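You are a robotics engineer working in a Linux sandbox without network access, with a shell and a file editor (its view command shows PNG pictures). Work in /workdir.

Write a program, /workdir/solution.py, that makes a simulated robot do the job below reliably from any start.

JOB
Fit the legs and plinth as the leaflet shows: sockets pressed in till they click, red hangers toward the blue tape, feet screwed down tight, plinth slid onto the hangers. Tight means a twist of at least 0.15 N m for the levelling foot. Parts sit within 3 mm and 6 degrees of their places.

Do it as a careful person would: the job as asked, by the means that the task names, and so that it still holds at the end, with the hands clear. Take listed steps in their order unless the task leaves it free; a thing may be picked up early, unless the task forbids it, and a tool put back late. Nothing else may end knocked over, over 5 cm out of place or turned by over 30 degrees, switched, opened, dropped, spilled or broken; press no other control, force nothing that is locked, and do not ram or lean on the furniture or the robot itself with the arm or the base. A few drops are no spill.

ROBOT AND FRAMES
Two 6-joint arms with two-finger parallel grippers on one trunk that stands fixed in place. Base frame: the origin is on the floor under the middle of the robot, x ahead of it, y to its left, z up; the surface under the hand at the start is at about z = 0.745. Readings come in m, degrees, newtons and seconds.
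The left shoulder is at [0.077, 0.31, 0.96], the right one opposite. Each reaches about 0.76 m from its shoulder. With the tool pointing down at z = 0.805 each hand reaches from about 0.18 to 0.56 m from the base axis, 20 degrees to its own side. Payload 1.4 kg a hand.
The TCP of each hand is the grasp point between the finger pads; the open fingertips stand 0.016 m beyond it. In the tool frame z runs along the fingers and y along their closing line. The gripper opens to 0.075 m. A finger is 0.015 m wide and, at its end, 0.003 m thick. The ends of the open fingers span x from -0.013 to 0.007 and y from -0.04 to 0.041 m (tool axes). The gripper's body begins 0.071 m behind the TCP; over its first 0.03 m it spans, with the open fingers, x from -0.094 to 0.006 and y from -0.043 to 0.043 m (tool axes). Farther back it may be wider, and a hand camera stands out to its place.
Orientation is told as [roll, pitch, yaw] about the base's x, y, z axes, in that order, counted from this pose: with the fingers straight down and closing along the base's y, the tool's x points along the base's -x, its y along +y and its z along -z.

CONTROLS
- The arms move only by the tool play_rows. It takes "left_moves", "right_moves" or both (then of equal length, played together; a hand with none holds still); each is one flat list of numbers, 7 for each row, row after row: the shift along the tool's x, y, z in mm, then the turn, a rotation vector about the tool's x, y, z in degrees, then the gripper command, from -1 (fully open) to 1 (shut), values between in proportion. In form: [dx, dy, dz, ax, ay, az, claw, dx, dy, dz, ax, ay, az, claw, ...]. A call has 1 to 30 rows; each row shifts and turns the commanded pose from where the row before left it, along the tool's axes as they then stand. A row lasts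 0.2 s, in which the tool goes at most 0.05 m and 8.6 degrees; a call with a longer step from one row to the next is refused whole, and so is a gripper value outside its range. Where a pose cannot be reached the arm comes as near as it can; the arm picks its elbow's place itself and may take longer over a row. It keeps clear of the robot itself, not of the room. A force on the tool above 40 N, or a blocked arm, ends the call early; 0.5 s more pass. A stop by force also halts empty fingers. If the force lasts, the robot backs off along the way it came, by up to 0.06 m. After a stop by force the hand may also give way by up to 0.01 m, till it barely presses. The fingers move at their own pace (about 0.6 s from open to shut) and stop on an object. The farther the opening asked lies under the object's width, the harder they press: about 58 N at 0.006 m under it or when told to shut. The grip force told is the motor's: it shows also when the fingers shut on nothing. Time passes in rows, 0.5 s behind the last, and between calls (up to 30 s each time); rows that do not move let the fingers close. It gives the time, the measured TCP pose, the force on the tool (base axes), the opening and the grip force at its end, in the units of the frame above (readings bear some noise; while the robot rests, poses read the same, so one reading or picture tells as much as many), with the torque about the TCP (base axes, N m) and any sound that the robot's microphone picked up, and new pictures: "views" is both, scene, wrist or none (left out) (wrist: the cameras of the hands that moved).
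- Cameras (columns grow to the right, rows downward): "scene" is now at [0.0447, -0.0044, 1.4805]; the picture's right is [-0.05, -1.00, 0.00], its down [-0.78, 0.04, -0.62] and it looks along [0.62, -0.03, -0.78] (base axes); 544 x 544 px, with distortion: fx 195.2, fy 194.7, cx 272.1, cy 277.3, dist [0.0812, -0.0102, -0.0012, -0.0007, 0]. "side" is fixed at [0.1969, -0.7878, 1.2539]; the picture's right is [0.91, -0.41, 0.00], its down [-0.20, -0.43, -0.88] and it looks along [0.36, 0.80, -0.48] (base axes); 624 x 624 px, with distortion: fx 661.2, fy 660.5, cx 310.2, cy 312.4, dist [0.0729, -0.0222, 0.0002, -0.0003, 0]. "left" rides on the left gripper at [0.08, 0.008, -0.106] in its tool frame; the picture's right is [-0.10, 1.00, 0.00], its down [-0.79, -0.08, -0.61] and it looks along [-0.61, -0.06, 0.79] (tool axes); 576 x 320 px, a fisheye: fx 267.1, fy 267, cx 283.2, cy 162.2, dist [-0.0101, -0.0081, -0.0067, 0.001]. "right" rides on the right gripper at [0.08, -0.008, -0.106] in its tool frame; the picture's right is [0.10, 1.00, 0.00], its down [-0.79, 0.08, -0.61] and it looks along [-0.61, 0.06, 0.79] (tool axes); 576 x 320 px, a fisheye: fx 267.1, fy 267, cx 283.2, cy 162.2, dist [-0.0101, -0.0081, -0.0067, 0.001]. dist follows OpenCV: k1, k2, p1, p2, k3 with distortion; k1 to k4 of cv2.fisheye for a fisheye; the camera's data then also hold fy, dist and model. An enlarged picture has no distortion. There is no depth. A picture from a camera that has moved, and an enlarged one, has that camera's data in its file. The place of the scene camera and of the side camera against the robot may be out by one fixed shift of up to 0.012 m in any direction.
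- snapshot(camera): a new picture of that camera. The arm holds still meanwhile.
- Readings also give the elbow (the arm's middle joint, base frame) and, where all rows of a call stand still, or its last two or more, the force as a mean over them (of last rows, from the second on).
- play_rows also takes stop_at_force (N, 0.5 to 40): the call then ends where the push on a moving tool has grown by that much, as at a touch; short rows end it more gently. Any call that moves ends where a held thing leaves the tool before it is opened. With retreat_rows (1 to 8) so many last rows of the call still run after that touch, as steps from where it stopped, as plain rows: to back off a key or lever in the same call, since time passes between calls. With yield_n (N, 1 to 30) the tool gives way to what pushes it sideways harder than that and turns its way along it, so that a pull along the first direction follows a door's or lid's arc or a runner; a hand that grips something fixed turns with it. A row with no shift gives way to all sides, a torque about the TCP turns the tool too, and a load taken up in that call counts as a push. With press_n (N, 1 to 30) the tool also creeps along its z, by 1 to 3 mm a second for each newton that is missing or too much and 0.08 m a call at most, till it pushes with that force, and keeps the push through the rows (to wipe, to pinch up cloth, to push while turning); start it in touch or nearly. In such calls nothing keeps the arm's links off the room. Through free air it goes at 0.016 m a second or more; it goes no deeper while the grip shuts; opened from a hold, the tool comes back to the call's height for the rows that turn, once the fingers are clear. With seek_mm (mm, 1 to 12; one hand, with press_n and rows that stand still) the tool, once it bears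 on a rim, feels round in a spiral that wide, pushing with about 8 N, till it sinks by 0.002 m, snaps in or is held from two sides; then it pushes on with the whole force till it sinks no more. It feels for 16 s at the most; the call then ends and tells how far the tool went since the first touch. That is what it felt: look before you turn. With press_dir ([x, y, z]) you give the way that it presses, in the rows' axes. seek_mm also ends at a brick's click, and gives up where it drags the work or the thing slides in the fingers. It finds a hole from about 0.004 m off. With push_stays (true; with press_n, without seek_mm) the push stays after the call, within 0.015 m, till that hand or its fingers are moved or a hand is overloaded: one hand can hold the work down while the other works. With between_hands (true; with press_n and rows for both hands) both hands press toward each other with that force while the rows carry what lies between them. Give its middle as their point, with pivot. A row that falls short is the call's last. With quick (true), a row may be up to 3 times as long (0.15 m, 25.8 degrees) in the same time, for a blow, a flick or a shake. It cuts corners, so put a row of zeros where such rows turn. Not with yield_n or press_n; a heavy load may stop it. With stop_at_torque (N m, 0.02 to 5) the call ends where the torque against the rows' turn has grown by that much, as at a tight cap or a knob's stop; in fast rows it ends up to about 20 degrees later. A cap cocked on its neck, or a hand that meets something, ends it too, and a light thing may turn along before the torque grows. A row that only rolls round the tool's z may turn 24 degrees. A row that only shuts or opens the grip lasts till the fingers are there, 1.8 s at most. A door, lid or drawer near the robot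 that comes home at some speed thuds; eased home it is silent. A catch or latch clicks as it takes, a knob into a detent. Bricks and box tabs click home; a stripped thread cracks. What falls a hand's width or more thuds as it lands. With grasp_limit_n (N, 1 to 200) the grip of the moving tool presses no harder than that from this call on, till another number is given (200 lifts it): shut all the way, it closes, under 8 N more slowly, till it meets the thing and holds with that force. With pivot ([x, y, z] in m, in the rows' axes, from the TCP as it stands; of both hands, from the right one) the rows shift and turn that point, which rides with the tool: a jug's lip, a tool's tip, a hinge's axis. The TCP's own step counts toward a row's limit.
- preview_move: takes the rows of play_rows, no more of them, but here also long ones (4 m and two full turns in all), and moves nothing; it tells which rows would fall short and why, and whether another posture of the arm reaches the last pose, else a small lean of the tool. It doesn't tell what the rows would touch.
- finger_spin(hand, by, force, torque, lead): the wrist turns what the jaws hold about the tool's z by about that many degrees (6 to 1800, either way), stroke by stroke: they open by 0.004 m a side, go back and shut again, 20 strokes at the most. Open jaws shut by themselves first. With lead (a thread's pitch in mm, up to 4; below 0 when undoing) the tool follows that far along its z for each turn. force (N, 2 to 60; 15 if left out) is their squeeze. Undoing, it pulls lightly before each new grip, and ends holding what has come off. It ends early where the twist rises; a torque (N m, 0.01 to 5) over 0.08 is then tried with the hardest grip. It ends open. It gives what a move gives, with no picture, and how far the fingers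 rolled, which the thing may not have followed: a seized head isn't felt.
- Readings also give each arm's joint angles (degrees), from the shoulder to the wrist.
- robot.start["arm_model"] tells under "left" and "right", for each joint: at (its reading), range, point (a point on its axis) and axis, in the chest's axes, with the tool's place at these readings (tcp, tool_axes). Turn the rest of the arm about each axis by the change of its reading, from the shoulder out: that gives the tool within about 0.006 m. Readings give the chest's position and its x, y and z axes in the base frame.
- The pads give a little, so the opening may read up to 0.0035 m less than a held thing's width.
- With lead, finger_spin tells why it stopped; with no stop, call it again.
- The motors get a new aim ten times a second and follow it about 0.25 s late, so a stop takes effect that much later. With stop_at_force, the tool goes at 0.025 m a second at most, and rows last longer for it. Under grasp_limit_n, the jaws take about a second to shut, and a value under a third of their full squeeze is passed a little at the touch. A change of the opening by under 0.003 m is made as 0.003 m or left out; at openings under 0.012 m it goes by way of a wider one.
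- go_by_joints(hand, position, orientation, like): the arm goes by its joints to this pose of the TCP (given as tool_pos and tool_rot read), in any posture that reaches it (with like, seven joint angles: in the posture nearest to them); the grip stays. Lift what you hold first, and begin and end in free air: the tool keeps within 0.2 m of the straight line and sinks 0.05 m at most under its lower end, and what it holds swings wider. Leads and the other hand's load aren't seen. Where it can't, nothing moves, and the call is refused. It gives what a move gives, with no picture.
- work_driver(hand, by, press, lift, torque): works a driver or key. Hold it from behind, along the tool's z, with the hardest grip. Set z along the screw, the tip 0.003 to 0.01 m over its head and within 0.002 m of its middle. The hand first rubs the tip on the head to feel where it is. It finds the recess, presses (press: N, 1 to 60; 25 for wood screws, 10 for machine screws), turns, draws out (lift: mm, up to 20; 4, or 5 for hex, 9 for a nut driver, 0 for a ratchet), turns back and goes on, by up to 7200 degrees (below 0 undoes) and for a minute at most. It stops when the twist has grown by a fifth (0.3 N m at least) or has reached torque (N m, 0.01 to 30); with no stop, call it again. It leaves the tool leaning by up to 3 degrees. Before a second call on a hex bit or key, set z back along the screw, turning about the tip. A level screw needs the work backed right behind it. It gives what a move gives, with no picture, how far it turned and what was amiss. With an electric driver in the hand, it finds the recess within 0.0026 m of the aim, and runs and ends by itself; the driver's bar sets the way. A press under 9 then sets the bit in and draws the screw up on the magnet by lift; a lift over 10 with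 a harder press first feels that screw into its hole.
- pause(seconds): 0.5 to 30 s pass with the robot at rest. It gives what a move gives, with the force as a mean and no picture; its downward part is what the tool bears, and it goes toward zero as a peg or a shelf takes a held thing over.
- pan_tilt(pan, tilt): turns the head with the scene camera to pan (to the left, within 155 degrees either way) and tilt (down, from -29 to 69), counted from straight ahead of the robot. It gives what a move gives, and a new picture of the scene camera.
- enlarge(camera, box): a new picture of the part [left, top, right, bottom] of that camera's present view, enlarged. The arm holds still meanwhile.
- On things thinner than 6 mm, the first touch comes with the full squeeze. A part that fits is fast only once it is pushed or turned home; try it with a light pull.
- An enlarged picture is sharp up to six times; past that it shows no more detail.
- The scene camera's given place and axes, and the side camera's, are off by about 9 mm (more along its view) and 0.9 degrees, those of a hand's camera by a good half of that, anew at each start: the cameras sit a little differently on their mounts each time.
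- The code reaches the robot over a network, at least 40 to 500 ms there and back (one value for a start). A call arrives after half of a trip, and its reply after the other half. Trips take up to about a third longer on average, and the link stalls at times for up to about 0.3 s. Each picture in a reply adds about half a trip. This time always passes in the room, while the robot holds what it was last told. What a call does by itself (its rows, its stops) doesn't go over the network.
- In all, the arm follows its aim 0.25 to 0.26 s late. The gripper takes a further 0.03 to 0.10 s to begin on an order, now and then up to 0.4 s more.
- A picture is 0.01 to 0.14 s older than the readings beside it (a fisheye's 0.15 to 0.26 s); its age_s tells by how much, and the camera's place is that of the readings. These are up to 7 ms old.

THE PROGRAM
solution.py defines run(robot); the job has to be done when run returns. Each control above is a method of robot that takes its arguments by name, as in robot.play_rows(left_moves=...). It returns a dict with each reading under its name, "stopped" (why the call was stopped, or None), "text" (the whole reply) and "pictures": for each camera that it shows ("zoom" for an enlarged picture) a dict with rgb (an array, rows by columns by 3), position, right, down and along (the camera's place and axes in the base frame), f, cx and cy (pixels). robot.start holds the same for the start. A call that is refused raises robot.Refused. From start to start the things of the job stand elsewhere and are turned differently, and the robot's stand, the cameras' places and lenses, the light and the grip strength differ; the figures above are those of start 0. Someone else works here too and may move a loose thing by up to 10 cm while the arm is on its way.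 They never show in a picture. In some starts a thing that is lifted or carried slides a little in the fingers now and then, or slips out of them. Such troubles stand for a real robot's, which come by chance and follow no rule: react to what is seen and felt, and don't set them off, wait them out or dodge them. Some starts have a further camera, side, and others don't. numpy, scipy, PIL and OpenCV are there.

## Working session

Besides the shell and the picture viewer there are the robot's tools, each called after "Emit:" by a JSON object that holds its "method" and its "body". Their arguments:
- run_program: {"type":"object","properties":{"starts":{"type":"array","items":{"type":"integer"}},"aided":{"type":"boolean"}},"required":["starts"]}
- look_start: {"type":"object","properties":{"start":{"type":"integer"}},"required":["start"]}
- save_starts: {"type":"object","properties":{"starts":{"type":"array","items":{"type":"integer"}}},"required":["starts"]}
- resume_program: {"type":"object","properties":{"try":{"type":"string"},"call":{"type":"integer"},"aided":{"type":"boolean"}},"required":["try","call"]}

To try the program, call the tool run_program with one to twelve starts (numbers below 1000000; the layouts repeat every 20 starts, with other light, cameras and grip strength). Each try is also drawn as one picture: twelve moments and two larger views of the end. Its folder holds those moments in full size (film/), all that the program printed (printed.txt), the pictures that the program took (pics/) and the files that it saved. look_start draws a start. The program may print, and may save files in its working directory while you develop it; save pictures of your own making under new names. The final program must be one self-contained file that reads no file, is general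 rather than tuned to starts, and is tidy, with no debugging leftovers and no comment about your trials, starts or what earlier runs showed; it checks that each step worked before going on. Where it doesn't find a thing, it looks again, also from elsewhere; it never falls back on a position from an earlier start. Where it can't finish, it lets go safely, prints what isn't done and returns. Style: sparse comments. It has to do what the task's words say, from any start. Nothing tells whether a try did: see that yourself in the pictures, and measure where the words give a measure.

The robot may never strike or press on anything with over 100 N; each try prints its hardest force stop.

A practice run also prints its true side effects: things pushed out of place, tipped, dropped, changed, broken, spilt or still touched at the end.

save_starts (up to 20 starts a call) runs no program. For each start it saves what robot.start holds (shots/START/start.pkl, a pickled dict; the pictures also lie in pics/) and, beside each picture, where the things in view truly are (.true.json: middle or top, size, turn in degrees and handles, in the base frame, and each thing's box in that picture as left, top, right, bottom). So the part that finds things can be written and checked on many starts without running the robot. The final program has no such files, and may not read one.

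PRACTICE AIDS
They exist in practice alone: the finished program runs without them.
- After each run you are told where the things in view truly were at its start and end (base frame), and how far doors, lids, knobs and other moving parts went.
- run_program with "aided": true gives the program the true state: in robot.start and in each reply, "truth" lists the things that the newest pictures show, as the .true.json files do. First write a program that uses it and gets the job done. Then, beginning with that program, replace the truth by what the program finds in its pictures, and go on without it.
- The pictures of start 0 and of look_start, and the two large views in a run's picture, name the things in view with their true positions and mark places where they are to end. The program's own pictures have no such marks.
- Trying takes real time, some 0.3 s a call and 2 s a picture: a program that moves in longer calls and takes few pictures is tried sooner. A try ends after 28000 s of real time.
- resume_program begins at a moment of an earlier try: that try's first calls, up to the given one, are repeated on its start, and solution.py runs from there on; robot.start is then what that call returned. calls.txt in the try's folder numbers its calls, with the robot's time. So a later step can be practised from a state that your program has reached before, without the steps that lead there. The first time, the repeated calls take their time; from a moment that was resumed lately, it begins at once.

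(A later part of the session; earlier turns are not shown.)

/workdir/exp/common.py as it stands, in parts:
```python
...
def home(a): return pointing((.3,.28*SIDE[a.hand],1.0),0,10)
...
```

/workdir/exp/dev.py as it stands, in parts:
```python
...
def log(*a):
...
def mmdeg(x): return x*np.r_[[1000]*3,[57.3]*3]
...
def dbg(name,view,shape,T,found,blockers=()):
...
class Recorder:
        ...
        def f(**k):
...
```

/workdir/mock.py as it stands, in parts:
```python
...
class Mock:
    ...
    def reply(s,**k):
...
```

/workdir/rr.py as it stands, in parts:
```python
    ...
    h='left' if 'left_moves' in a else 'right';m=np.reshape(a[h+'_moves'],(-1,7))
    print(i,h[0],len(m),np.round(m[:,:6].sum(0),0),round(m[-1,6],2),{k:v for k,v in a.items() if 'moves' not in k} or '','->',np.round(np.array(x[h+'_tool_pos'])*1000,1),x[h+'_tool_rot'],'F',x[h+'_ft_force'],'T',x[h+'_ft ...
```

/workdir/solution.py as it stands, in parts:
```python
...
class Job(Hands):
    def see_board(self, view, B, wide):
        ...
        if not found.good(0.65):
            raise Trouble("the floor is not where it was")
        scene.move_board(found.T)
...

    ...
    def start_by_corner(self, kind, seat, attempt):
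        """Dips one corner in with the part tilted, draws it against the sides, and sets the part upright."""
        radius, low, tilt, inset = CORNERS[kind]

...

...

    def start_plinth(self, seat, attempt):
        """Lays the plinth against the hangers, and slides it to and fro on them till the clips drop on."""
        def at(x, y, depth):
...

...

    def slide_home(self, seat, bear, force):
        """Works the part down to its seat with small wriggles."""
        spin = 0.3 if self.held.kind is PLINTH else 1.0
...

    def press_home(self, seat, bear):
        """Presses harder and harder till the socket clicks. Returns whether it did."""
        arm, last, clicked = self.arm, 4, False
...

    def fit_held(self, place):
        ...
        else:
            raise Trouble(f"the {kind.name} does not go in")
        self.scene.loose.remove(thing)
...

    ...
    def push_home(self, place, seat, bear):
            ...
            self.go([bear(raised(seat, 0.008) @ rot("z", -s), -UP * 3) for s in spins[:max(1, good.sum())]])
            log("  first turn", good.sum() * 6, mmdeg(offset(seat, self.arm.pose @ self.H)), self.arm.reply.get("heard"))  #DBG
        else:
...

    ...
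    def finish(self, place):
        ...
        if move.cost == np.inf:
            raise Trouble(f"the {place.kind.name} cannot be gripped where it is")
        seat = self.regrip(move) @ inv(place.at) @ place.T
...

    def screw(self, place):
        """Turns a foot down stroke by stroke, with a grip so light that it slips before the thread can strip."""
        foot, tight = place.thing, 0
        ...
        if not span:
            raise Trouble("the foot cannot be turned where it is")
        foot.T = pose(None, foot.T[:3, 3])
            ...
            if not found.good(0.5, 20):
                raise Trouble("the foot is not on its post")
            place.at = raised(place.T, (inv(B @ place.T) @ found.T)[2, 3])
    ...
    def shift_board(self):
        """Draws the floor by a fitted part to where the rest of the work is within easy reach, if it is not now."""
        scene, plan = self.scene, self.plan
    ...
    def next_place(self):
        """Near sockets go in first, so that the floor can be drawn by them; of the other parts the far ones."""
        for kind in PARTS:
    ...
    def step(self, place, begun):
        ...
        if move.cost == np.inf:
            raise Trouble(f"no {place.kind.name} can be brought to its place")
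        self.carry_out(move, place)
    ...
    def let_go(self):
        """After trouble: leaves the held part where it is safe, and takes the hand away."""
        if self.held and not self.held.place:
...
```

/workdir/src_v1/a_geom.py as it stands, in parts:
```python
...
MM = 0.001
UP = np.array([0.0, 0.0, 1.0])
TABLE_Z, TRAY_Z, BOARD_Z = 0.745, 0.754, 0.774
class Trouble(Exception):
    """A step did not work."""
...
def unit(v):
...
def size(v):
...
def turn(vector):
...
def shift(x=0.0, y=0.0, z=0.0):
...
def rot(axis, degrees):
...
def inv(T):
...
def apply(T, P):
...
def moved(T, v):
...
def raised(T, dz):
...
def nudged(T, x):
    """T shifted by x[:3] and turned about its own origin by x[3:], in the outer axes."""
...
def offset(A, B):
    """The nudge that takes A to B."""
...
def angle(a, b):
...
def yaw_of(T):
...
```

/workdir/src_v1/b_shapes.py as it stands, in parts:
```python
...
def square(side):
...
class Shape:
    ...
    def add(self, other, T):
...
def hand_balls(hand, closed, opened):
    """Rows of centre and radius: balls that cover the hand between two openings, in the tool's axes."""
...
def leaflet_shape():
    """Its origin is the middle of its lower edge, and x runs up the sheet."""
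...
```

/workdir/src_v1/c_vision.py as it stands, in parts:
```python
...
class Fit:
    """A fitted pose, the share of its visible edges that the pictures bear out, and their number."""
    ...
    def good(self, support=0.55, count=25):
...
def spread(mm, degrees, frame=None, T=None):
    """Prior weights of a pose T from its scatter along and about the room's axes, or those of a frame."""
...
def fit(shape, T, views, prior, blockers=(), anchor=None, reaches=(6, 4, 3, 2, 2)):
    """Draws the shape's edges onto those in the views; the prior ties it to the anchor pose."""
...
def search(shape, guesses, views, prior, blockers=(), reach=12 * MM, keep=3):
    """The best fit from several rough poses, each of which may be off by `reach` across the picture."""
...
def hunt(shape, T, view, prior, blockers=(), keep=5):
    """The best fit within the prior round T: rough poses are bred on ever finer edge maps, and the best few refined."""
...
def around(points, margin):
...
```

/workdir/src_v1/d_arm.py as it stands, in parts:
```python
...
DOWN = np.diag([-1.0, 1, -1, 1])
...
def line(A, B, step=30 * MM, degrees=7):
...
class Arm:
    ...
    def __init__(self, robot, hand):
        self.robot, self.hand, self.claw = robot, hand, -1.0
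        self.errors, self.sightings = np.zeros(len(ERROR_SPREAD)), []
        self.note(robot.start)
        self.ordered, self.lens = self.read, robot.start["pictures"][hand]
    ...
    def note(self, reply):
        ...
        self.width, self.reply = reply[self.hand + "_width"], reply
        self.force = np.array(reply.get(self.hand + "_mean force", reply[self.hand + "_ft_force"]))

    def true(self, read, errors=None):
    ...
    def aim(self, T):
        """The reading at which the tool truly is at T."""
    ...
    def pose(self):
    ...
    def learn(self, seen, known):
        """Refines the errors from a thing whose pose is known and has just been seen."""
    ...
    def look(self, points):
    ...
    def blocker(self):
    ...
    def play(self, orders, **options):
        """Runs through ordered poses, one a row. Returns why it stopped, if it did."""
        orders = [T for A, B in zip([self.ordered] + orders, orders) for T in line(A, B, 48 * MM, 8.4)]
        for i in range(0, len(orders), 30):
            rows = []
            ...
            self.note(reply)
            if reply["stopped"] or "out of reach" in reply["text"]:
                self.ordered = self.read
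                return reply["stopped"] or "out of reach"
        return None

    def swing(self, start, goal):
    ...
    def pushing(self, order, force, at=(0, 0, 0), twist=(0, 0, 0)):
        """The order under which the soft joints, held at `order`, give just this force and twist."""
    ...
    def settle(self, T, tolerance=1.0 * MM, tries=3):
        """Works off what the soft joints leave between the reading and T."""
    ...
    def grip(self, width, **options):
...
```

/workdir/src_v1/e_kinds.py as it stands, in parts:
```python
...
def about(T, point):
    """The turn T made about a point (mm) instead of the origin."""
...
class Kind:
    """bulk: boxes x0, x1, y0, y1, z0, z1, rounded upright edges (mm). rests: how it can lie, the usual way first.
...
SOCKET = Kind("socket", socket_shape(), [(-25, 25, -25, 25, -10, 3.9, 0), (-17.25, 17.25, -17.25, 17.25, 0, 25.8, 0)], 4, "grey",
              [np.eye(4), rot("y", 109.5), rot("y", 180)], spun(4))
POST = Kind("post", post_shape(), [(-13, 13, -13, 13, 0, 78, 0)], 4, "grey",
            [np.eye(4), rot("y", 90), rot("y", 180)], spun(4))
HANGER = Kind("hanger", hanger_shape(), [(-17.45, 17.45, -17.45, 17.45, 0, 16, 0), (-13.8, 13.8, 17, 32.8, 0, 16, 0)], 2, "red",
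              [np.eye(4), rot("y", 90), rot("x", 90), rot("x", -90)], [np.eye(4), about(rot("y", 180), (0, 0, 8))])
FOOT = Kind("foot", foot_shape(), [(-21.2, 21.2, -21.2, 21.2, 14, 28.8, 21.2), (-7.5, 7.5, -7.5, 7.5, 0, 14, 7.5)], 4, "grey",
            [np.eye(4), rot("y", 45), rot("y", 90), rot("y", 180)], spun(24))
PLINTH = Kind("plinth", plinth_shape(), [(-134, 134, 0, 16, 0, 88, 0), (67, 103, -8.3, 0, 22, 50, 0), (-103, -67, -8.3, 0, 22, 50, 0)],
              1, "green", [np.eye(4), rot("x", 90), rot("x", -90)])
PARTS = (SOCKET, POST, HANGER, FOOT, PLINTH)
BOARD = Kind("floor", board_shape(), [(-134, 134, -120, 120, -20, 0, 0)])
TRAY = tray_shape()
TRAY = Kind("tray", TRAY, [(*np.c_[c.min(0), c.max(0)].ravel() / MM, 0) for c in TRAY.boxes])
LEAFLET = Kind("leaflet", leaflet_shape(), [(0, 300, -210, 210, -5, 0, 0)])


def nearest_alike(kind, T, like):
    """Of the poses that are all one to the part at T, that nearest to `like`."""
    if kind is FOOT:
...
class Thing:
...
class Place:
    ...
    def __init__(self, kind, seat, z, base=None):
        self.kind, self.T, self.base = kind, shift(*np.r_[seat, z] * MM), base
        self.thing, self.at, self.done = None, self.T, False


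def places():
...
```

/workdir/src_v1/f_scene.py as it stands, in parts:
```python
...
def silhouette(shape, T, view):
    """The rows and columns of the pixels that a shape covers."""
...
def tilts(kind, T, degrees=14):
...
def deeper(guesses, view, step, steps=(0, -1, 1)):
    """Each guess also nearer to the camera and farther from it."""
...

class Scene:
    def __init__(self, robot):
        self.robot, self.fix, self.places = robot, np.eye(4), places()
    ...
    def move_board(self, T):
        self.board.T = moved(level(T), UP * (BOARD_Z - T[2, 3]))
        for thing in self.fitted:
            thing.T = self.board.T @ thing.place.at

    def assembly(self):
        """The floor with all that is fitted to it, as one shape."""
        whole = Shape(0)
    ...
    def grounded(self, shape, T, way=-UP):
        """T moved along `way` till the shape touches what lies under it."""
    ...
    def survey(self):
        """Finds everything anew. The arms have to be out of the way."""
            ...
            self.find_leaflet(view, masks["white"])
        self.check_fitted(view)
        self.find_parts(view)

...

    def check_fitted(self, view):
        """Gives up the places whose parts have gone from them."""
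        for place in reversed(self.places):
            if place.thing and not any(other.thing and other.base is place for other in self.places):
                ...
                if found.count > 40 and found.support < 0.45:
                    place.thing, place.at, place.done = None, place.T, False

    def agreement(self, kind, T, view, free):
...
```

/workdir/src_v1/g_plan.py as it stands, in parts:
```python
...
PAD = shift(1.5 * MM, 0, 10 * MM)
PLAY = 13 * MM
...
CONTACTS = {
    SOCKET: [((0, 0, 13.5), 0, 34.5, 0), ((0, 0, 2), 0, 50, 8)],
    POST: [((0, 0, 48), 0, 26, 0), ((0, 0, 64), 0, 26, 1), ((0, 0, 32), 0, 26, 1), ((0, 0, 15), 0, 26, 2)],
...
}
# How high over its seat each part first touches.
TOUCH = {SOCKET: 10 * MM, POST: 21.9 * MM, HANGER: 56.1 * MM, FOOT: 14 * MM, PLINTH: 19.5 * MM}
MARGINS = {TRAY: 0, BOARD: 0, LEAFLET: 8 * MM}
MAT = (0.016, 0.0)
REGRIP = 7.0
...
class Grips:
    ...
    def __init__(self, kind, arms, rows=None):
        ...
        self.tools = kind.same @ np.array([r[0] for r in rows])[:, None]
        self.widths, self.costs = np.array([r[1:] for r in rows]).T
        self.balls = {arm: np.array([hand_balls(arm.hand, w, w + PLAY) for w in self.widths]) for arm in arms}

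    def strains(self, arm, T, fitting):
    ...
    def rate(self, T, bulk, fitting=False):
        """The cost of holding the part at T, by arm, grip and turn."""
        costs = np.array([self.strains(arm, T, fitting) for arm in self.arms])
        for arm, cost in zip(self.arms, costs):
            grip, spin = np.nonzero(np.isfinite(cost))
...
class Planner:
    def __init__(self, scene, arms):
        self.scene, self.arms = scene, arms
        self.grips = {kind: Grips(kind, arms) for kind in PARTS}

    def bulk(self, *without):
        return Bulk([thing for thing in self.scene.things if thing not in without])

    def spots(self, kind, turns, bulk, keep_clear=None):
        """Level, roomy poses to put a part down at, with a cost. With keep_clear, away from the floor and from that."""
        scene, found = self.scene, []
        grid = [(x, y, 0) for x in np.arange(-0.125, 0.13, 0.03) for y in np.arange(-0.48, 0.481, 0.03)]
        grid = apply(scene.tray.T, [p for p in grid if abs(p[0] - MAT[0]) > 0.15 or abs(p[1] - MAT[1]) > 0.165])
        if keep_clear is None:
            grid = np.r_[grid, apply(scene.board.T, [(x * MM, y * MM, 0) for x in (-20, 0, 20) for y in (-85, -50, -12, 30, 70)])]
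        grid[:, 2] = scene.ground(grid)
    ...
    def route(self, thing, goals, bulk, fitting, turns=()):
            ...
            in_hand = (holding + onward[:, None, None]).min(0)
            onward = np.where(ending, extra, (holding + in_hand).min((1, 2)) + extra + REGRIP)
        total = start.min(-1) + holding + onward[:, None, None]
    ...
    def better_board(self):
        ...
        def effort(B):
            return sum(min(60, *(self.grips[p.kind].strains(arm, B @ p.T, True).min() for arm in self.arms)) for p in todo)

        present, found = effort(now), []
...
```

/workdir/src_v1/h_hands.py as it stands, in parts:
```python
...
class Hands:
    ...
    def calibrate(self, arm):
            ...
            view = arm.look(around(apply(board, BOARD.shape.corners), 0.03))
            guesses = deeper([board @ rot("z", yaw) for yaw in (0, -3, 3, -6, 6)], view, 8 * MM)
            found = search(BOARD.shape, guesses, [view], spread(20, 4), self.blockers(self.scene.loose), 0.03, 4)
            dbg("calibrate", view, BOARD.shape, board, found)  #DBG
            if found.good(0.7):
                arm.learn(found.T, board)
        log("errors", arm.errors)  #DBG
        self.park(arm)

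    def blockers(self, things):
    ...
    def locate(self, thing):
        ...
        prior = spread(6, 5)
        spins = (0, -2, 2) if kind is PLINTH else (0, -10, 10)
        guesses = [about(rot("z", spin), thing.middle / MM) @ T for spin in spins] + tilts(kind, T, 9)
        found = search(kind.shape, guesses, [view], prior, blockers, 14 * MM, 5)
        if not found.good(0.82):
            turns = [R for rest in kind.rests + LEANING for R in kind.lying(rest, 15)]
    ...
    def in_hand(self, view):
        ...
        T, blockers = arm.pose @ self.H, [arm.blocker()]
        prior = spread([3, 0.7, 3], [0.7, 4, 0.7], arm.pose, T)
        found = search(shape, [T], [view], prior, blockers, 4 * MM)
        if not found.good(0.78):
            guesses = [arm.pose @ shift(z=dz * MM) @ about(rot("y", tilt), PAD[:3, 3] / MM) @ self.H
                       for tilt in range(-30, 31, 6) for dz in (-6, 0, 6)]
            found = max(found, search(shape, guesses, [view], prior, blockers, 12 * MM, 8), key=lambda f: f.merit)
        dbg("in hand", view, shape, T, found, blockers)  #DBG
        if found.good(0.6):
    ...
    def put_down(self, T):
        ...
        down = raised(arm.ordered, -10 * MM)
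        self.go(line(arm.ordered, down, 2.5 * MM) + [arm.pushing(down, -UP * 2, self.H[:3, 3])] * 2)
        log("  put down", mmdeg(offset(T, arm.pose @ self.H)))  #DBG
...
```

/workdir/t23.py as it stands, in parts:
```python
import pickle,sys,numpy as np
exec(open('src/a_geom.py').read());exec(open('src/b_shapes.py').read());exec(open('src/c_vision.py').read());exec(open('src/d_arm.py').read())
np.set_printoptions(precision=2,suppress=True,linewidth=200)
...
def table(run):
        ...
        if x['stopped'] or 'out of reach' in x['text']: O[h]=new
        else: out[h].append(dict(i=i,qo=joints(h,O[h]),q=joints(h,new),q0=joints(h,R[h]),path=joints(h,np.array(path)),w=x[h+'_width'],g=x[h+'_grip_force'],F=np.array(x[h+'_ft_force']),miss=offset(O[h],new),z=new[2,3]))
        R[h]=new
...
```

```bash
cd /workdir && python3 - <<'E'
import re
def sub(path, pairs):
    s=open(path).read()
    for a,b in pairs:
        assert s.count(a)==1,(path,a,s.count(a))
        s=s.replace(a,b)
    open(path,'w').write(s)

sub('src/d_arm.py',[
('''        self.robot, self.hand, self.claw = robot, hand, -1.0
''','''        self.robot, self.hand, self.claw = robot, hand, -1.0
        self.heard, self.adrift = "", False
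'''),
('''        self.force = np.array(reply.get(self.hand + "_mean force", reply[self.hand + "_ft_force"]))
''','''        self.heard += reply.get("heard") or ""
        self.force = np.array(reply.get(self.hand + "_mean force", reply[self.hand + "_ft_force"]))  #DBG
'''),
('''        orders = [T for A, B in zip([self.ordered] + orders, orders) for T in line(A, B, 48 * MM, 8.4)]
        for i in''','''        orders, stop = [T for A, B in zip([self.ordered] + orders, orders) for T in line(A, B, 48 * MM, 8.4)], None
        for i in'''),
('''            if reply["stopped"] or "out of reach" in reply["text"]:
                self.ordered = self.read
                return reply["stopped"] or "out of reach"
        return None
''','''            stop = reply["stopped"] or ("out of reach" if "out of reach" in reply["text"] else None)
            if stop:
                break
        if stop or self.adrift:
            self.rest()
        return stop

    def rest(self):
        """Orders the pose that is read: after a stop it is not known what the robot holds to."""
        self.ordered, self.adrift = self.read, True
        euler = Rotation.from_matrix((self.read @ DOWN)[:3, :3]).as_euler("xyz", degrees=True)
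        try:
            self.note(self.robot.go_by_joints(hand=self.hand, position=self.read[:3, 3].tolist(), orientation=euler.tolist(),
                                              like=self.reply[self.hand + "_joint angles"]))
            self.adrift = bool(self.reply["stopped"])
        except self.robot.Refused as refusal:
            log("      ! rest refused", refusal)  #DBG
'''),
])

sub('src/e_kinds.py',[
('''LEAFLET = Kind("leaflet", leaflet_shape(), [(0, 300, -210, 210, -5, 0, 0)])
''','''LEAFLET = Kind("leaflet", leaflet_shape(), [(0, 300, -210, 210, -5, 0, 0)])
TRUNK = Kind("trunk", None, [(-200, 165, -400, 400, 0, 885, 0)])
# How high over its seat each part first touches.
TOUCH = {SOCKET: 10 * MM, POST: 21.9 * MM, HANGER: 56.1 * MM, FOOT: 14 * MM, PLINTH: 19.5 * MM}
'''),
('''        self.thing, self.at, self.done = None, self.T, False

''','''        self.thing, self.at, self.done, self.tries = None, self.T, False, 0

    @property
    def height(self):
        return self.at[2, 3] - self.T[2, 3]

    def fill(self, thing, height):
        self.thing, self.at, thing.place = thing, raised(self.T, max(0, height)), self

    def clear(self):
        self.thing.place = None
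        self.thing, self.at, self.done = None, self.T, False

'''),
])

sub('src/g_plan.py',[
('''# How high over its seat each part first touches.
TOUCH = {SOCKET: 10 * MM, POST: 21.9 * MM, HANGER: 56.1 * MM, FOOT: 14 * MM, PLINTH: 19.5 * MM}
MARGINS = {TRAY: 0, BOARD: 0, LEAFLET: 8 * MM}
''','''MARGINS = {TRAY: 0, BOARD: 0, TRUNK: 0, LEAFLET: 8 * MM}
'''),
('''        self.widths, self.costs = np.array([r[1:] for r in rows]).T
''','''        self.widths, self.costs = np.array([r[1:] for r in rows]).T
        self.dislike = np.zeros((len(arms),) + self.tools.shape[:2])
'''),
('''        costs = np.array([self.strains(arm, T, fitting) for arm in self.arms])
''','''        costs = np.array([self.strains(arm, T, fitting) for arm in self.arms]) + self.dislike
'''),
('''        self.grips = {kind: Grips(kind, arms) for kind in PARTS}

    def bulk(self, *without):
        return Bulk([thing for thing in self.scene.things if thing not in without])
''','''        self.grips = {kind: Grips(kind, arms) for kind in PARTS}
        self.dice = np.random.default_rng(0)

    def bulk(self, *without):
        return Bulk([thing for thing in self.scene.things if thing not in without] + [Thing(TRUNK, np.eye(4))])

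    def vary(self, amount):
        """Shuffles the costs of the grips, so that what has just failed is not planned again."""
        for grips in self.grips.values():
            arms, tools, spins = grips.dislike.shape
            grips.dislike = amount * (self.dice.random((arms, 1, 1)) + self.dice.random((arms, tools, 1)) + self.dice.random((arms, 1, spins)))
'''),
('''(holding + in_hand).min((1, 2)) + extra + REGRIP)''','''(holding + in_hand).min((1, 2)) + extra + REGRIP * (1 + (thing.kind is FOOT)))'''),
('''            return sum(min(60, *(self.grips[p.kind].strains(arm, B @ p.T, True).min() for arm in self.arms)) for p in todo)
''','''            return sum(min(60, *(self.grips[p.kind].strains(arm, B @ p.T, True).min() for arm in self.arms)) * max(1, p.tries) for p in todo)
'''),
])

sub('src/f_scene.py',[
('''    def assembly(self):
        """The floor with all that is fitted to it, as one shape."""''','''    def assembly(self, without=None):
        """The floor with all that is fitted to it, as one shape."""'''),
('''        for thing in self.fitted:
            whole.add(thing.kind.shape, thing.place.at)
''','''        for thing in self.fitted:
            if thing is not without:
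                whole.add(thing.kind.shape, thing.place.at)
'''),
('''        self.check_fitted(view)
''','''        self.check_places(view)
'''),
('''    def check_fitted(self, view):
        """Gives up the places whose parts have gone from them."""
''','''    def check_places(self, view):
        """Gives up the places whose parts have gone from them, and takes on parts that have been left at theirs."""
'''),
('''                    place.thing, place.at, place.done = None, place.T, False
''','''                    place.clear()
        for place in self.places:
            if place.tries and not place.thing and (place.base is None or place.base.thing):
                kind, seat = place.kind, self.board.T @ place.T
                guesses = [raised(seat, z) for z in np.linspace(0, TOUCH[kind], 12)]
                found = search(kind.shape, guesses, [view], spread(1.5, 2), [thing.blocker() for thing in self.fitted], 2 * MM)
                miss = off_axis(kind, found.T, seat, view)
                colour = self.masks[kind.colour][silhouette(kind.shape, found.T, view)].mean()
                log("  left?", kind.name, found.support, found.count, miss / MM, colour)  #DBG
                if found.good(0.72, 40) and size(miss[:2]) < 3 * MM and miss[2] < TOUCH[kind] - 1 * MM and colour > 0.4:
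                    place.fill(Thing(kind, found.T), miss[2])
        self.move_board(self.board.T)
'''),
('''class Scene:
''','''def off_axis(kind, T, seat, view):
    """How far a part is from its seat. Its distance from the camera is uncertain, so it is slid toward the seat's axis."""
    middle = apply(T, kind.shape.middle)
    ray, miss = unit(middle - view.T[:3, 3]), middle - apply(seat, kind.shape.middle)
    return miss - ray * np.clip(ray[:2] @ miss[:2] / (ray[:2] @ ray[:2] + 0.03), -5 * MM, 5 * MM)


class Scene:
'''),
])

sub('src/h_hands.py',[
('''            guesses = deeper([board @ rot("z", yaw) for yaw in (0, -3, 3, -6, 6)], view, 8 * MM)
            found = search(BOARD.shape, guesses, [view], spread(20, 4), self.blockers(self.scene.loose), 0.03, 4)
            dbg("calibrate", view, BOARD.shape, board, found)  #DBG
            if found.good(0.7):
                arm.learn(found.T, board)
        log("errors", arm.errors)  #DBG
        self.park(arm)
''','''            shape, blockers = self.scene.assembly(), self.blockers(self.scene.loose)
            found = hunt(shape, board, view, spread(10, 3.5, arm.pose, board), blockers)
            if not found.good(0.8):
                found = max(found, hunt(shape, board, view, spread(20, 6, arm.pose, board), blockers, 10), key=lambda f: f.merit)
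            dbg("calibrate", view, shape, board, found)  #DBG
            if found.good(0.75):
                arm.learn(found.T, board)
        log("errors", arm.errors)  #DBG
        self.park(arm)
        return len(arm.sightings) >= 3
'''),
('''        spins = (0, -2, 2) if kind is PLINTH else (0, -10, 10)
        guesses = [about(rot("z", spin), thing.middle / MM) @ T for spin in spins] + tilts(kind, T, 9)
        found = search(kind.shape, guesses, [view], prior, blockers, 14 * MM, 5)
''','''        found = hunt(kind.shape, T, view, spread([6, 6, 2.5], [3, 3, 3] if kind is PLINTH else 6, pose(None, thing.middle), T), blockers)
'''),
('''        prior = spread([3, 0.7, 3], [0.7, 4, 0.7], arm.pose, T)
        found = search(shape, [T], [view], prior, blockers, 4 * MM)
        if not found.good(0.78):
            guesses = [arm.pose @ shift(z=dz * MM) @ about(rot("y", tilt), PAD[:3, 3] / MM) @ self.H
                       for tilt in range(-30, 31, 6) for dz in (-6, 0, 6)]
            found = max(found, search(shape, guesses, [view], prior, blockers, 12 * MM, 8), key=lambda f: f.merit)
''','''        found = hunt(shape, T, view, spread([3.5, 1.2, 3.5], [1.2, 5, 1.2], arm.pose @ PAD, T), blockers)
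        if not found.good(0.78):
            found = max(found, hunt(shape, T, view, spread([7, 1.5, 8], [3, 18, 2], arm.pose @ PAD, T), blockers, 10), key=lambda f: f.merit)
'''),
('''[arm.pushing(down, -UP * 2, self.H[:3, 3])] * 2)''','''[arm.pushing(down, -UP * force, self.H[:3, 3]) for force in (1, 2, 3, 3)])'''),
])
E
cat > src/i_job.py <<'E'


# ---------------------------------------------------------------- the job

# To start a part by one corner: that corner's distance from the axis and height (mm), the tilt, how far it is set in (mm),
# and the force that holds it down.
CORNERS = {SOCKET: (24, -10, 7, 2.2, 4.5), POST: (18.4, 0, 10, 6, 3), HANGER: (18.8, 0, 10, -5, 3)}


class Job(Hands):
    def see_board(self, views, thing):
        """Finds the floor in a wide and a close view, leaving out of it a part whose pose is in doubt."""
        scene, B = self.scene, self.scene.board.T
        shape, blockers = scene.assembly(thing), self.blockers(scene.loose)
        if thing and thing is not self.held:
            blockers.append(thing.blocker(2.5 * MM))
        best, above = Fit(B), blockers + [part.blocker(1.5 * MM) for part in scene.fitted]
        for prior in (spread(3, 0.8, self.arm.pose, B), spread([12, 12, 3], [0.8, 0.8, 3]), spread([45, 45, 3], [0.8, 0.8, 10])):
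            found = fit(shape, hunt(shape, B, views[0], prior, blockers).T, views, spread(3, 0.8), blockers, reaches=(3, 2, 2))
            best = max(best, found, key=lambda f: f.merit)
            bare = fit(BOARD.shape, best.T, views[:1], spread(0.01, 0.01), above, reaches=(2,))
            if bare.good(0.85, 40):
                break
        dbg(f"floor {bare.support:.2f}", views[0], shape, B, best, blockers)  #DBG
        if not (best.good(0.7) or bare.good(0.8, 40)):
            raise Trouble("the floor is not where it was")
        scene.move_board(best.T)
        return best.T

    def see_fitted(self, view, B, place):
        """Fits the part at a place; it may have sunk to its seat, and lean a little."""
        others = [(p.kind.shape.solids, B @ p.at, 0.3 * MM) for p in self.scene.places if p.thing and p is not place]
        blockers = self.blockers(self.scene.loose) + others + [(BOARD.shape.solids, B, -1 * MM)]
        kind, seat = place.kind, B @ place.T
        found = hunt(kind.shape, raised(seat, place.height * 0.7), view, spread([1.2, 1.2, 2.5 + 0.4 * place.height / MM], 2), blockers)
        dbg("fitted " + kind.name, view, kind.shape, seat, found, blockers)  #DBG
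        return found

    def look_at(self, place):
        """Looks at a place and measures the held part anew. Returns the floor's pose as the hand sees it, and the close view."""
        seat = self.scene.board.T @ place.T
        axis = seat[:3, 3] + UP * np.array([[BOARD_Z - seat[2, 3]], [TOUCH[place.kind]]])
        parts = [around(apply(seat, place.kind.shape.corners), 0.015)] + ([self.held_corners()] if self.held else [])
        views = [self.arm.look(np.concatenate([around(axis, margin)] + parts)) for margin in (0.13, 0.045)]
        if self.held:
            self.in_hand(views[1])
        return self.see_board(views, place.thing), views[1]

    def approach(self, place):
        """Brings the held part over its place. Returns the seat's pose on the floor, which follows a post that leans."""
        arm, kind = self.arm, place.kind
        for _ in range(3):
            aimed = raised(self.scene.board.T @ place.T, TOUCH[kind] + 0.026) @ inv(self.H)
            self.travel(lifted(arm, aimed))
            B, view = self.look_at(place)
            seated = B @ place.T @ inv(self.H)
            room = self.plan.bulk(self.held).room(seated, hand_balls(arm.hand, arm.width, arm.width))
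            if min(freedom(arm, seated), freedom(arm, seated, TOUCH[kind])) < 0 or room < -5 * MM or angle(seated[:3, 2], -UP) > 72:
                raise Trouble(f"the {kind.name} does not lie in the fingers as it should")
            change = offset(aimed, raised(seated, TOUCH[kind] + 0.026))
            if size(change[:3]) < 8 * MM and size(change[3:]) < 0.12:
                break
        if place.base is None or place.base.kind is not POST:
            return place.T
        found, foot = self.see_fitted(view, B, place.base), B @ place.base.T
        if not found.good(0.55, 20):
            raise Trouble("the post is not in its place")
        if size(off_axis(POST, found.T, foot, view)[:2]) > 4 * MM:
            return place.T
        top = apply(found.T, UP * 0.078)
        ray = top - view.T[:3, 3]
        x, y, _ = apply(inv(foot), top + ray * (apply(foot, UP * 0.078)[2] - top[2]) / ray[2])
        log("  post's top", x / MM, y / MM)  #DBG
        return shift(*np.clip([x, y], -2 * MM, 2 * MM)) @ place.T

    def poise(self, place, on_floor, start):
        """Brings the held part by sight to `start` in the seat's axes, and returns the seat's pose."""
        seat = self.scene.board.T @ on_floor
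        self.glide(raised(seat @ start, 6 * MM) @ inv(self.H), 8 * MM)
        for _ in range(2):
            self.glide(seat @ start @ inv(self.H), 4 * MM)
            self.arm.settle(seat @ start @ inv(self.H), 1 * MM, 2)
            seat = self.look_at(place)[0] @ on_floor
            miss = offset(self.arm.pose @ self.H, seat @ start)
            log("  poised", mmdeg(miss))  #DBG
            if size(miss[:3]) > 15 * MM:
                raise Trouble(f"the {place.kind.name} or the floor has moved")
            if size(miss[:3]) < 3.5 * MM:
                break
        self.arm.settle(seat @ start @ inv(self.H), 0.8 * MM, 2)
        return seat

    def bearing(self, share=0.5):
        """Returns what makes an order from a pose of the held part and a force on a point of it."""
        arm, H = self.arm, self.H
        bias = offset(arm.read, arm.ordered) * share
        return lambda T, force, at=(0, 0, 0): arm.pushing(nudged(arm.aim(T @ inv(H)), bias), force, apply(H, at))

    def height(self, seat):
        return (inv(seat) @ self.arm.pose @ self.H)[2, 3]

    def start_by_corner(self, place, on_floor, attempt):
        """Dips one corner in with the part tilted, draws it against the sides, and sets the part upright."""
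        kind = place.kind
        radius, low, tilt, inset, weight = CORNERS[kind]

        def at(d, degrees, share, depth):
            corner = (d * radius + UP * low) * MM
            return (pose(turn(np.cross(UP, d) * math.radians(degrees)), corner - d * inset * share * MM + UP * (TOUCH[kind] - depth * MM))
                    @ pose(None, -corner))

        ways = [unit([x, y, 0]) for x, y in square(2)]
        tools = np.array([self.scene.board.T @ on_floor @ at(d, tilt, 1, -4) @ inv(self.H) for d in ways])
        cost = strain(self.arm, tools) + crowding(self.plan.bulk(self.held).room(tools, hand_balls(self.arm.hand, *[self.arm.width] * 2)) + 2 * MM)
        d = ways[np.argsort(cost)[attempt % max(1, np.sum(cost < cost.min() + 8))]]
        seat = self.poise(place, on_floor, at(d, tilt, 1, -4))
        bear, corner, down = self.bearing(), (d * radius + UP * low) * MM, -UP * weight
        side = seat[:3, :3] @ d * np.sign(inset) * 2.8
        sway = np.cross(UP, side) * (0.45 if kind is SOCKET else 0)
        rows = [bear(seat @ at(d, tilt, 1, depth), down * t, corner) for depth, t in ((-2, 0), (0, 0.2), (1.5, 0.6), (2, 1), (2, 1))]
        rows += [bear(seat @ at(d, tilt, 1 - t, 2), down + side * t + sway * s, corner)
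                 for t, s in zip(np.minimum(np.arange(1, 13) / 8, 1), np.tile([1, 1, -1, -1], 3))]
        rows += [bear(seat @ at(d, degrees, 0, 2), down - UP + side, corner) for degrees in np.linspace(tilt, -1, 10)]
        rows += [bear(seat @ at(d, 0, 0, 2 + i * 0.4) @ rot("z", 1.2 * math.sin(i * 1.3)), down - UP + side * (1 - i / 14), corner * (1 - i / 14))
                 for i in range(15)]
        self.go(rows)
        log("  corner", seat[:3, :3] @ d, cost, "lean", angle(self.arm.pose[:3, 2], -UP), "depth", (TOUCH[kind] - self.height(seat)) / MM, mmdeg(offset(seat, self.arm.pose @ self.H)))  #DBG
        return seat, bear, self.height(seat) < TOUCH[kind] - 6.5 * MM or self.seen_in(place, on_floor, 2.3 * MM)

    def start_foot(self, place, on_floor, attempt):
        """Stirs the stem round on the post. It is in when pushes from all sides no longer shift it."""
        seat = self.poise(place, on_floor, shift(z=TOUCH[FOOT] + 4 * MM))
        bear, touch, tips = self.bearing(), raised(seat, TOUCH[FOOT] - 2 * MM), []
        rows = [bear(raised(touch, z * MM), -UP * force) for z, force in ((4, 0), (2, 0.5), (0, 1.5), (0, 3), (0, 3))]
        rows += [bear(touch, np.array([math.cos(a) * force, math.sin(a) * force, -3]))
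                 for a, force in zip(np.arange(24) * 0.8 + attempt, np.linspace(0.8, 2.6, 24))]
        self.go(rows + [bear(touch, -UP * 3)])
        log("  stirred", (TOUCH[FOOT] - self.height(seat)) / MM, mmdeg(offset(seat, self.arm.pose @ self.H)))  #DBG
        for x, y in ((1, 0), (-1, 0), (0, 1), (0, -1)):
            self.go([bear(touch, np.array([x * force, y * force, -1.5])) for force in (0, 1, 2, 3, 3)])
            tips.append((self.arm.pose @ self.H)[:2, 3])
        self.go([bear(touch, -UP * 2)] * 2)
        log("  side test", np.ptp(tips, axis=0) / MM, (TOUCH[FOOT] - self.height(seat)) / MM)  #DBG
        self.seen_in(place, on_floor, 0)  #DBG
        return seat, bear, np.ptp(tips, axis=0).max() < 8 * MM

    def start_plinth(self, place, on_floor, attempt):
        """Lays the plinth against the hangers, and slides it to and fro on them till the clips drop on."""
        def at(x, y, depth):
            return shift(x * MM, y * MM, TOUCH[PLINTH] - depth * MM)

        seat = self.poise(place, on_floor, at(0, 2, -5))
        bear, against, middle = self.bearing(1), -seat[:3, 1] * 1.5, (0, 0, 30 * MM)
        rows = [bear(seat @ at(0, 2 - 3.5 * t, -5 + 2 * t), against * t, middle) for t in (0.25, 0.5, 0.75, 1, 1)]
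        rows += [bear(seat @ at(0, -1.5, depth), against - UP * force, middle) for depth, force in ((-1, 0.5), (1, 1.5), (3, 2.5), (4, 3), (5, 3))]
        self.go(rows)
        for span in (4, 8, 12):
            log("  plinth", (TOUCH[PLINTH] - self.height(seat)) / MM, mmdeg(offset(seat, self.arm.pose @ self.H)))  #DBG
            if self.height(seat) < TOUCH[PLINTH] - 6 * MM:
                break
            self.go([bear(seat @ at(span * math.sin(a) * (-1)**attempt, -1, 5) @ rot("y", 0.7 * math.sin(3 * a)),
                          against * math.cos(a / 2)**2 - UP * 3, middle) for a in np.linspace(0, 2 * math.pi, 25)])
        return seat, bear, self.seen_in(place, on_floor, 3 * MM)

    def seen_in(self, place, on_floor, depth):
        """Whether the held part is seen on the seat's axis, and by `depth` lower than where it first touches."""
        B, view = self.look_at(place)
        x, y, z = apply(inv(B @ on_floor), (self.arm.pose @ self.H)[:3, 3])
        log("  in?", x / MM, y / MM, (TOUCH[place.kind] - z) / MM)  #DBG
        return z < TOUCH[place.kind] - depth and math.hypot(x, y) < 3.5 * MM

    def draw_out(self, place, on_floor, bear):
        """Lifts the held part a little after a miss. Returns whether it has come free."""
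        T = self.arm.pose @ self.H
        self.go([bear(raised(T, z) @ rot("z", math.sin(i * 1.3)), UP * 0) for i, z in enumerate(np.linspace(0, 11 * MM, 8))]
                + [bear(raised(T, 11 * MM), UP * 0)])
        return place.kind is not SOCKET or not self.seen_in(place, on_floor, 0.5 * MM)

    def slide_home(self, seat, bear, force):
        """Works the part down to its seat with small wriggles."""
        spin = 0.3 if self.held.kind is PLINTH else 1.0
        heights = np.r_[np.arange(self.height(seat), -2 * MM, -2.5 * MM), [-2 * MM] * 6]
        self.go([bear(raised(seat, z) @ rot("z", spin * math.sin(i * 1.3)) @ rot("xy"[i // 4 % 2], 0.6 * math.sin(i * 1.57)), -UP * force)
                 for i, z in enumerate(heights)] + [bear(seat, -UP * force)])
        log("  slid", mmdeg(offset(seat, self.arm.pose @ self.H)))  #DBG

    def press_home(self, seat, bear):
        """Presses harder and harder till the socket clicks. Returns whether it did."""
        arm, last = self.arm, 4
        arm.heard = ""
        for force in (14, 22, 30, 38):
            stop = arm.play([bear(seat, -UP * f) for f in np.linspace(last, force, 4)] + [bear(seat, -UP * force)] * 2)
            log("  press", force, mmdeg(offset(seat, arm.pose @ self.H)), arm.force, stop, arm.heard)  #DBG
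            if "snap" in arm.heard or stop:
                break
            last = force
        arm.play(line(arm.ordered, bear(seat, -UP * 2), 10 * MM, 3))
        return "snap" in arm.heard

    def first_turn(self, seat, bear):
        """Turns a foot as far as the hand can go round, so that its thread holds."""
        start = raised(seat, self.height(seat))
        turns = [start @ rot("z", -degrees) for degrees in range(0, 150, 6)]
        tools = np.array(turns) @ inv(self.H)
        room = self.plan.bulk(self.held).room(tools, hand_balls(self.arm.hand, self.arm.width, self.arm.width + PLAY))
        count = max(1, np.cumprod((room > 3 * MM) & (freedom(self.arm, tools) > 5)).sum())
        self.go([bear(T, -UP * 3) for T in turns[:count]])
        log("  first turn", count * 6, mmdeg(offset(seat, self.arm.pose @ self.H)))  #DBG

    def fit_held(self, place):
        kind, thing = place.kind, self.held
        start = {FOOT: self.start_foot, PLINTH: self.start_plinth}.get(kind, self.start_by_corner)
        on_floor = self.approach(place)
        place.tries = max(1, place.tries)
        for attempt in range(6):
            seat, bear, started = start(place, on_floor, attempt)
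            if started or not self.draw_out(place, on_floor, bear):
                break
        else:
            raise Trouble(f"the {kind.name} does not go in")
        self.scene.loose.remove(thing)
        place.fill(thing, self.height(seat))
        self.push_home(place, seat, bear)

    def push_home(self, place, seat, bear):
        thing, clicked = place.thing, False
        if place.kind is SOCKET:
            clicked = self.press_home(seat, bear)
        elif place.kind is FOOT:
            self.first_turn(seat, bear)
        else:
            self.slide_home(seat, bear, 2 + 2 * min(place.tries, 4))
        place.fill(thing, 0 if clicked else self.height(seat))
        place.done = clicked
        thing.T = self.scene.board.T @ place.at
        self.open(thing, self.held_width + 1 * MM)
        self.inspect(place, clicked)

    def inspect(self, place, clicked):
        """Looks at a part that has been let go at its place, and notes whether it is home."""
        kind, felt = place.kind, place.height
        B, view = self.look_at(place)
        found = self.see_fitted(view, B, place)
        miss, lean = off_axis(kind, found.T, B @ place.T, view), angle(found.T[:3, 2], B[:3, 2])
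        log("  inspect", kind.name, miss / MM, "lean", lean, "felt", felt / MM, clicked)  #DBG
        if not found.good(0.55, 20) or size(miss[:2]) > 5 * MM:
            raise Trouble(f"the {kind.name} is not seen in its place")
        if kind is SOCKET:
            place.done = miss[2] < (3.5 * MM if clicked else 1 * MM * (place.tries > 1))
        elif kind is not FOOT:
            place.done = min(miss[2], (miss[2] + felt) / 2) < (1.5 + 0.7 * place.tries) * MM and lean < 5
        place.fill(place.thing, 0 if place.done else miss[2])
        self.scene.move_board(B)

    def regrip(self, move):
        """Takes hold of a part that is at its place. Returns the floor's pose as the hand sees it."""
        place = move.thing.place
        for _ in range(2):
            before = move.thing.T
            self.hover(move)
            B, view = self.look_at(place)
            if size(offset(before, move.thing.T)[:3]) < 8 * MM:
                break
        found = self.see_fitted(view, B, place)
        miss = off_axis(place.kind, found.T, B @ place.T, view)
        if not found.good(0.55, 20) or size(miss[:2]) > 8 * MM:
            raise Trouble(f"the {place.kind.name} is not seen in its place")
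        middle = place.kind.shape.middle
        move.thing.T = moved(found.T, apply(B @ place.T, middle) + miss - apply(found.T, middle))
        self.take(move)
        return B

    def finish(self, place):
        """Pushes again on a part that is at its place but not home, or starts it anew if it is not really in."""
        thing = place.thing
        place.tries += 1
        move = self.plan.hold_for(thing, fitting=True)
        if move.cost == np.inf:
            raise Trouble(f"the {place.kind.name} cannot be gripped where it is")
        seat = self.regrip(move) @ place.T
        bear = self.bearing(0)
        if (self.height(seat) > TOUCH[place.kind] - 2 * MM or place.tries % 4 == 0) and self.draw_out(place, place.T, bear):
            place.clear()
            self.scene.loose.append(thing)
            self.glide(raised(seat, TOUCH[place.kind] + 10 * MM) @ inv(self.H), 4 * MM)
            self.fit_held(place)
        else:
            self.push_home(place, seat, bear)

    def screw(self, place):
        """Turns a foot down stroke by stroke, with a grip so light that it slips before the thread can strip."""
        foot, tight = place.thing, 0
        arm, G, span = self.plan.stroke(foot)
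        if not span:
            raise Trouble("the foot cannot be turned where it is")
        foot.T = pose(None, foot.T[:3, 3])
        self.hover(Move(0, arm, foot, G=G, width=CONTACTS[FOOT][0][2] * MM))
        for stroke in range(40):
            B, view = self.look_at(place)
            found = self.see_fitted(view, B, place)
            if not found.good(0.5, 20):
                raise Trouble("the foot is not on its post")
            miss = off_axis(FOOT, found.T, B @ place.T, view)
            place.fill(foot, miss[2])
            T = pose(None, (B @ place.T)[:3, 3] + miss)
            self.glide(T @ G, 10 * MM)
            arm.settle(T @ G, 1.5 * MM, 2)
            arm.grip(0, grasp_limit_n=10)
            before = np.array(arm.reply[arm.hand + "_ft_torque"])
            rows = [arm.pushing(arm.aim(T @ rot("z", -s) @ G), -UP * 2, inv(G)[:3, 3]) for s in np.linspace(0, span, 1 + span // 7)]
            start = arm.read
            stop = arm.play(rows, stop_at_torque=0.2)
            turned = -math.degrees(offset(start, arm.read)[5])
            log("  stroke", stroke, "gap", miss / MM, "turned", turned, span, stop, arm.heard, "w", arm.width / MM, arm.reply[arm.hand + "_grip_force"], "torque", np.array(arm.reply[arm.hand + "_ft_torque"]) - before, "yaw", yaw_of(B))  #DBG
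            tight = tight + 1 if stop and turned < 40 and place.height < 4 * MM else 0
            arm.play(line(arm.ordered, arm.read, 10 * MM))
            arm.grip(CONTACTS[FOOT][0][2] * MM + PLAY, grasp_limit_n=200)
            if tight >= 2:
                place.done = True
                break
            self.go([arm.aim(T @ rot("z", -s) @ G) for s in np.linspace(turned, 0, 2 + int(abs(turned) / 8))])
        self.scene.move_board(self.scene.board.T)
        self.open(foot, CONTACTS[FOOT][0][2] * MM)

    def carry_out(self, move, place=None):
        log("MOVE", move.arm.hand, move.thing.kind.name, move.cost, move.last, move.start[:3, 3], move.goal[:3, 3], angle((move.start @ move.G)[:3, 2], -UP), angle((move.goal @ move.G)[:3, 2], -UP))  #DBG
        if self.fetch(move):
            if move.last:
                self.fit_held(place)
            else:
                self.put_down(move.goal)

    def shift_board(self):
        """Draws the floor by a fitted part to where the rest of the work is within easy reach, if it is not now."""
        scene, plan = self.scene, self.plan
        for B in plan.better_board():
            move = cheapest(plan.hold_for(thing, B) for thing in scene.fitted if thing.place.done and thing.kind in (SOCKET, POST))
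            way = line(scene.board.T, B, 20 * MM)
            blocking = {thing for T in [scene.board.T] + way for thing in plan.intruders(BOARD, T, 12 * MM)}
            clearing = [plan.out_of_the_way(thing, *way) for thing in blocking]
            if move.cost == np.inf or any(m.cost == np.inf for m in clearing):
                continue
            if clearing:
                self.carry_out(cheapest(clearing))
                return True
            log("DRAG", move.arm.hand, mmdeg(offset(scene.board.T, B)))  #DBG
            arm, start = move.arm, scene.board.T
            self.regrip(move)
            if size(offset(start, scene.board.T)[:3]) < 10 * MM:
                grasped = inv(scene.board.T) @ arm.pose
                self.go([arm.aim(T @ grasped) for T in line(scene.board.T, B, 5 * MM, 1.5)])
                arm.settle(B @ grasped, 4 * MM, 2)
                scene.move_board(arm.pose @ inv(grasped))
                log("  dragged", mmdeg(offset(B, scene.board.T)), arm.force)  #DBG
            self.open(move.thing, move.width)
            self.survey()
            return True
        return False

    def next_place(self):
        """Near sockets go in first, so that the floor can be drawn by them; of the other parts the far ones."""
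        for kind in PARTS:
            todo = [place for place in self.scene.places if place.kind is kind and not place.done]
            if todo:
                return min(todo, key=lambda p: (self.scene.board.T @ p.T)[0, 3] * (1 if kind is SOCKET else -1) - bool(p.thing))
        return None

    def step(self, place, begun):
        """Does one thing toward filling the place. Returns the part that it has begun with, if any."""
        if (not place.thing or place.tries > 1) and sum(p.done for p in self.scene.places) >= 2 and self.shift_board():
            return None
        if place.thing:
            return self.screw(place) if place.kind is FOOT else self.finish(place)
        move = self.plan.towards(place, begun)
        if move.cost == np.inf:
            raise Trouble(f"no {place.kind.name} can be brought to its place")
        self.carry_out(move, place)
        return move.thing

    def let_go(self):
        """After trouble: leaves the held part where it is safe, and takes the hand away."""
        arm = self.arm
        try:
            if self.held and not self.held.place:
                self.go(line(arm.ordered, arm.read) + line(arm.read, arm.aim(lifted(arm, arm.pose, arm.pose[2, 3] + 0.03)), 8 * MM))
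                self.set_aside()
                return
        except Trouble as trouble:
            log("TROUBLE in let_go", trouble)  #DBG
            if self.held:
                arm.play(line(arm.ordered, arm.aim(self.scene.grounded(self.held.kind.shape, arm.pose @ self.H) @ inv(self.H)), 8 * MM),
                         stop_at_force=8)
        if arm:
            arm.play(line(arm.ordered, arm.read, 10 * MM))
            self.held = None
            arm.grip(arm.width + PLAY if arm.claw > 0.9 else arm.width, grasp_limit_n=200)
            arm.play(line(arm.ordered, arm.aim(lifted(arm, backed(arm.pose, 0.05))), 10 * MM))

    def prepare(self):
        for arm in self.arms:
            self.park(arm)
        self.survey()
        before = self.scene.board.T
        learnt = [self.calibrate(arm) for arm in self.arms]
        self.survey()
        if not all(learnt) or size(offset(before, self.scene.board.T) * [1, 1, 1, 0.1, 0.1, 0.1]) > 3 * MM:
            raise Trouble("the hands' cameras do not agree with the head's")

    def work(self):
        prepared, begun, troubles, fresh = False, None, 0, True
        for _ in range(150):
            try:
                if not prepared:
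                    self.prepare()
                    prepared = True
                if not fresh or self.next_place() is None:
                    self.survey()
                    fresh = True
                place = self.next_place()
                if place is None:
                    return
                done = sum(p.done for p in self.scene.places)
                begun = self.step(place, begun)
                if sum(p.done for p in self.scene.places) > done:
                    troubles = 0
                    self.plan.vary(0)
            except Trouble as trouble:
                log("TROUBLE", trouble)  #DBG
                troubles, fresh = troubles + 1, False
                self.let_go()
                self.plan.vary(1.5 * (troubles - 1))
                if troubles > 8:
                    print("Giving up:", trouble)
                    return


def run(robot):
    job = Job(robot)
    job.work()
    undone = [place.kind.name for place in job.scene.places if not place.done]
    if undone:
        print("Not done:", ", ".join(f"{undone.count(name)} x {name}" for name in dict.fromkeys(undone)))
E
./build.sh exp/dev.py && echo ok
```

```text
ok
```

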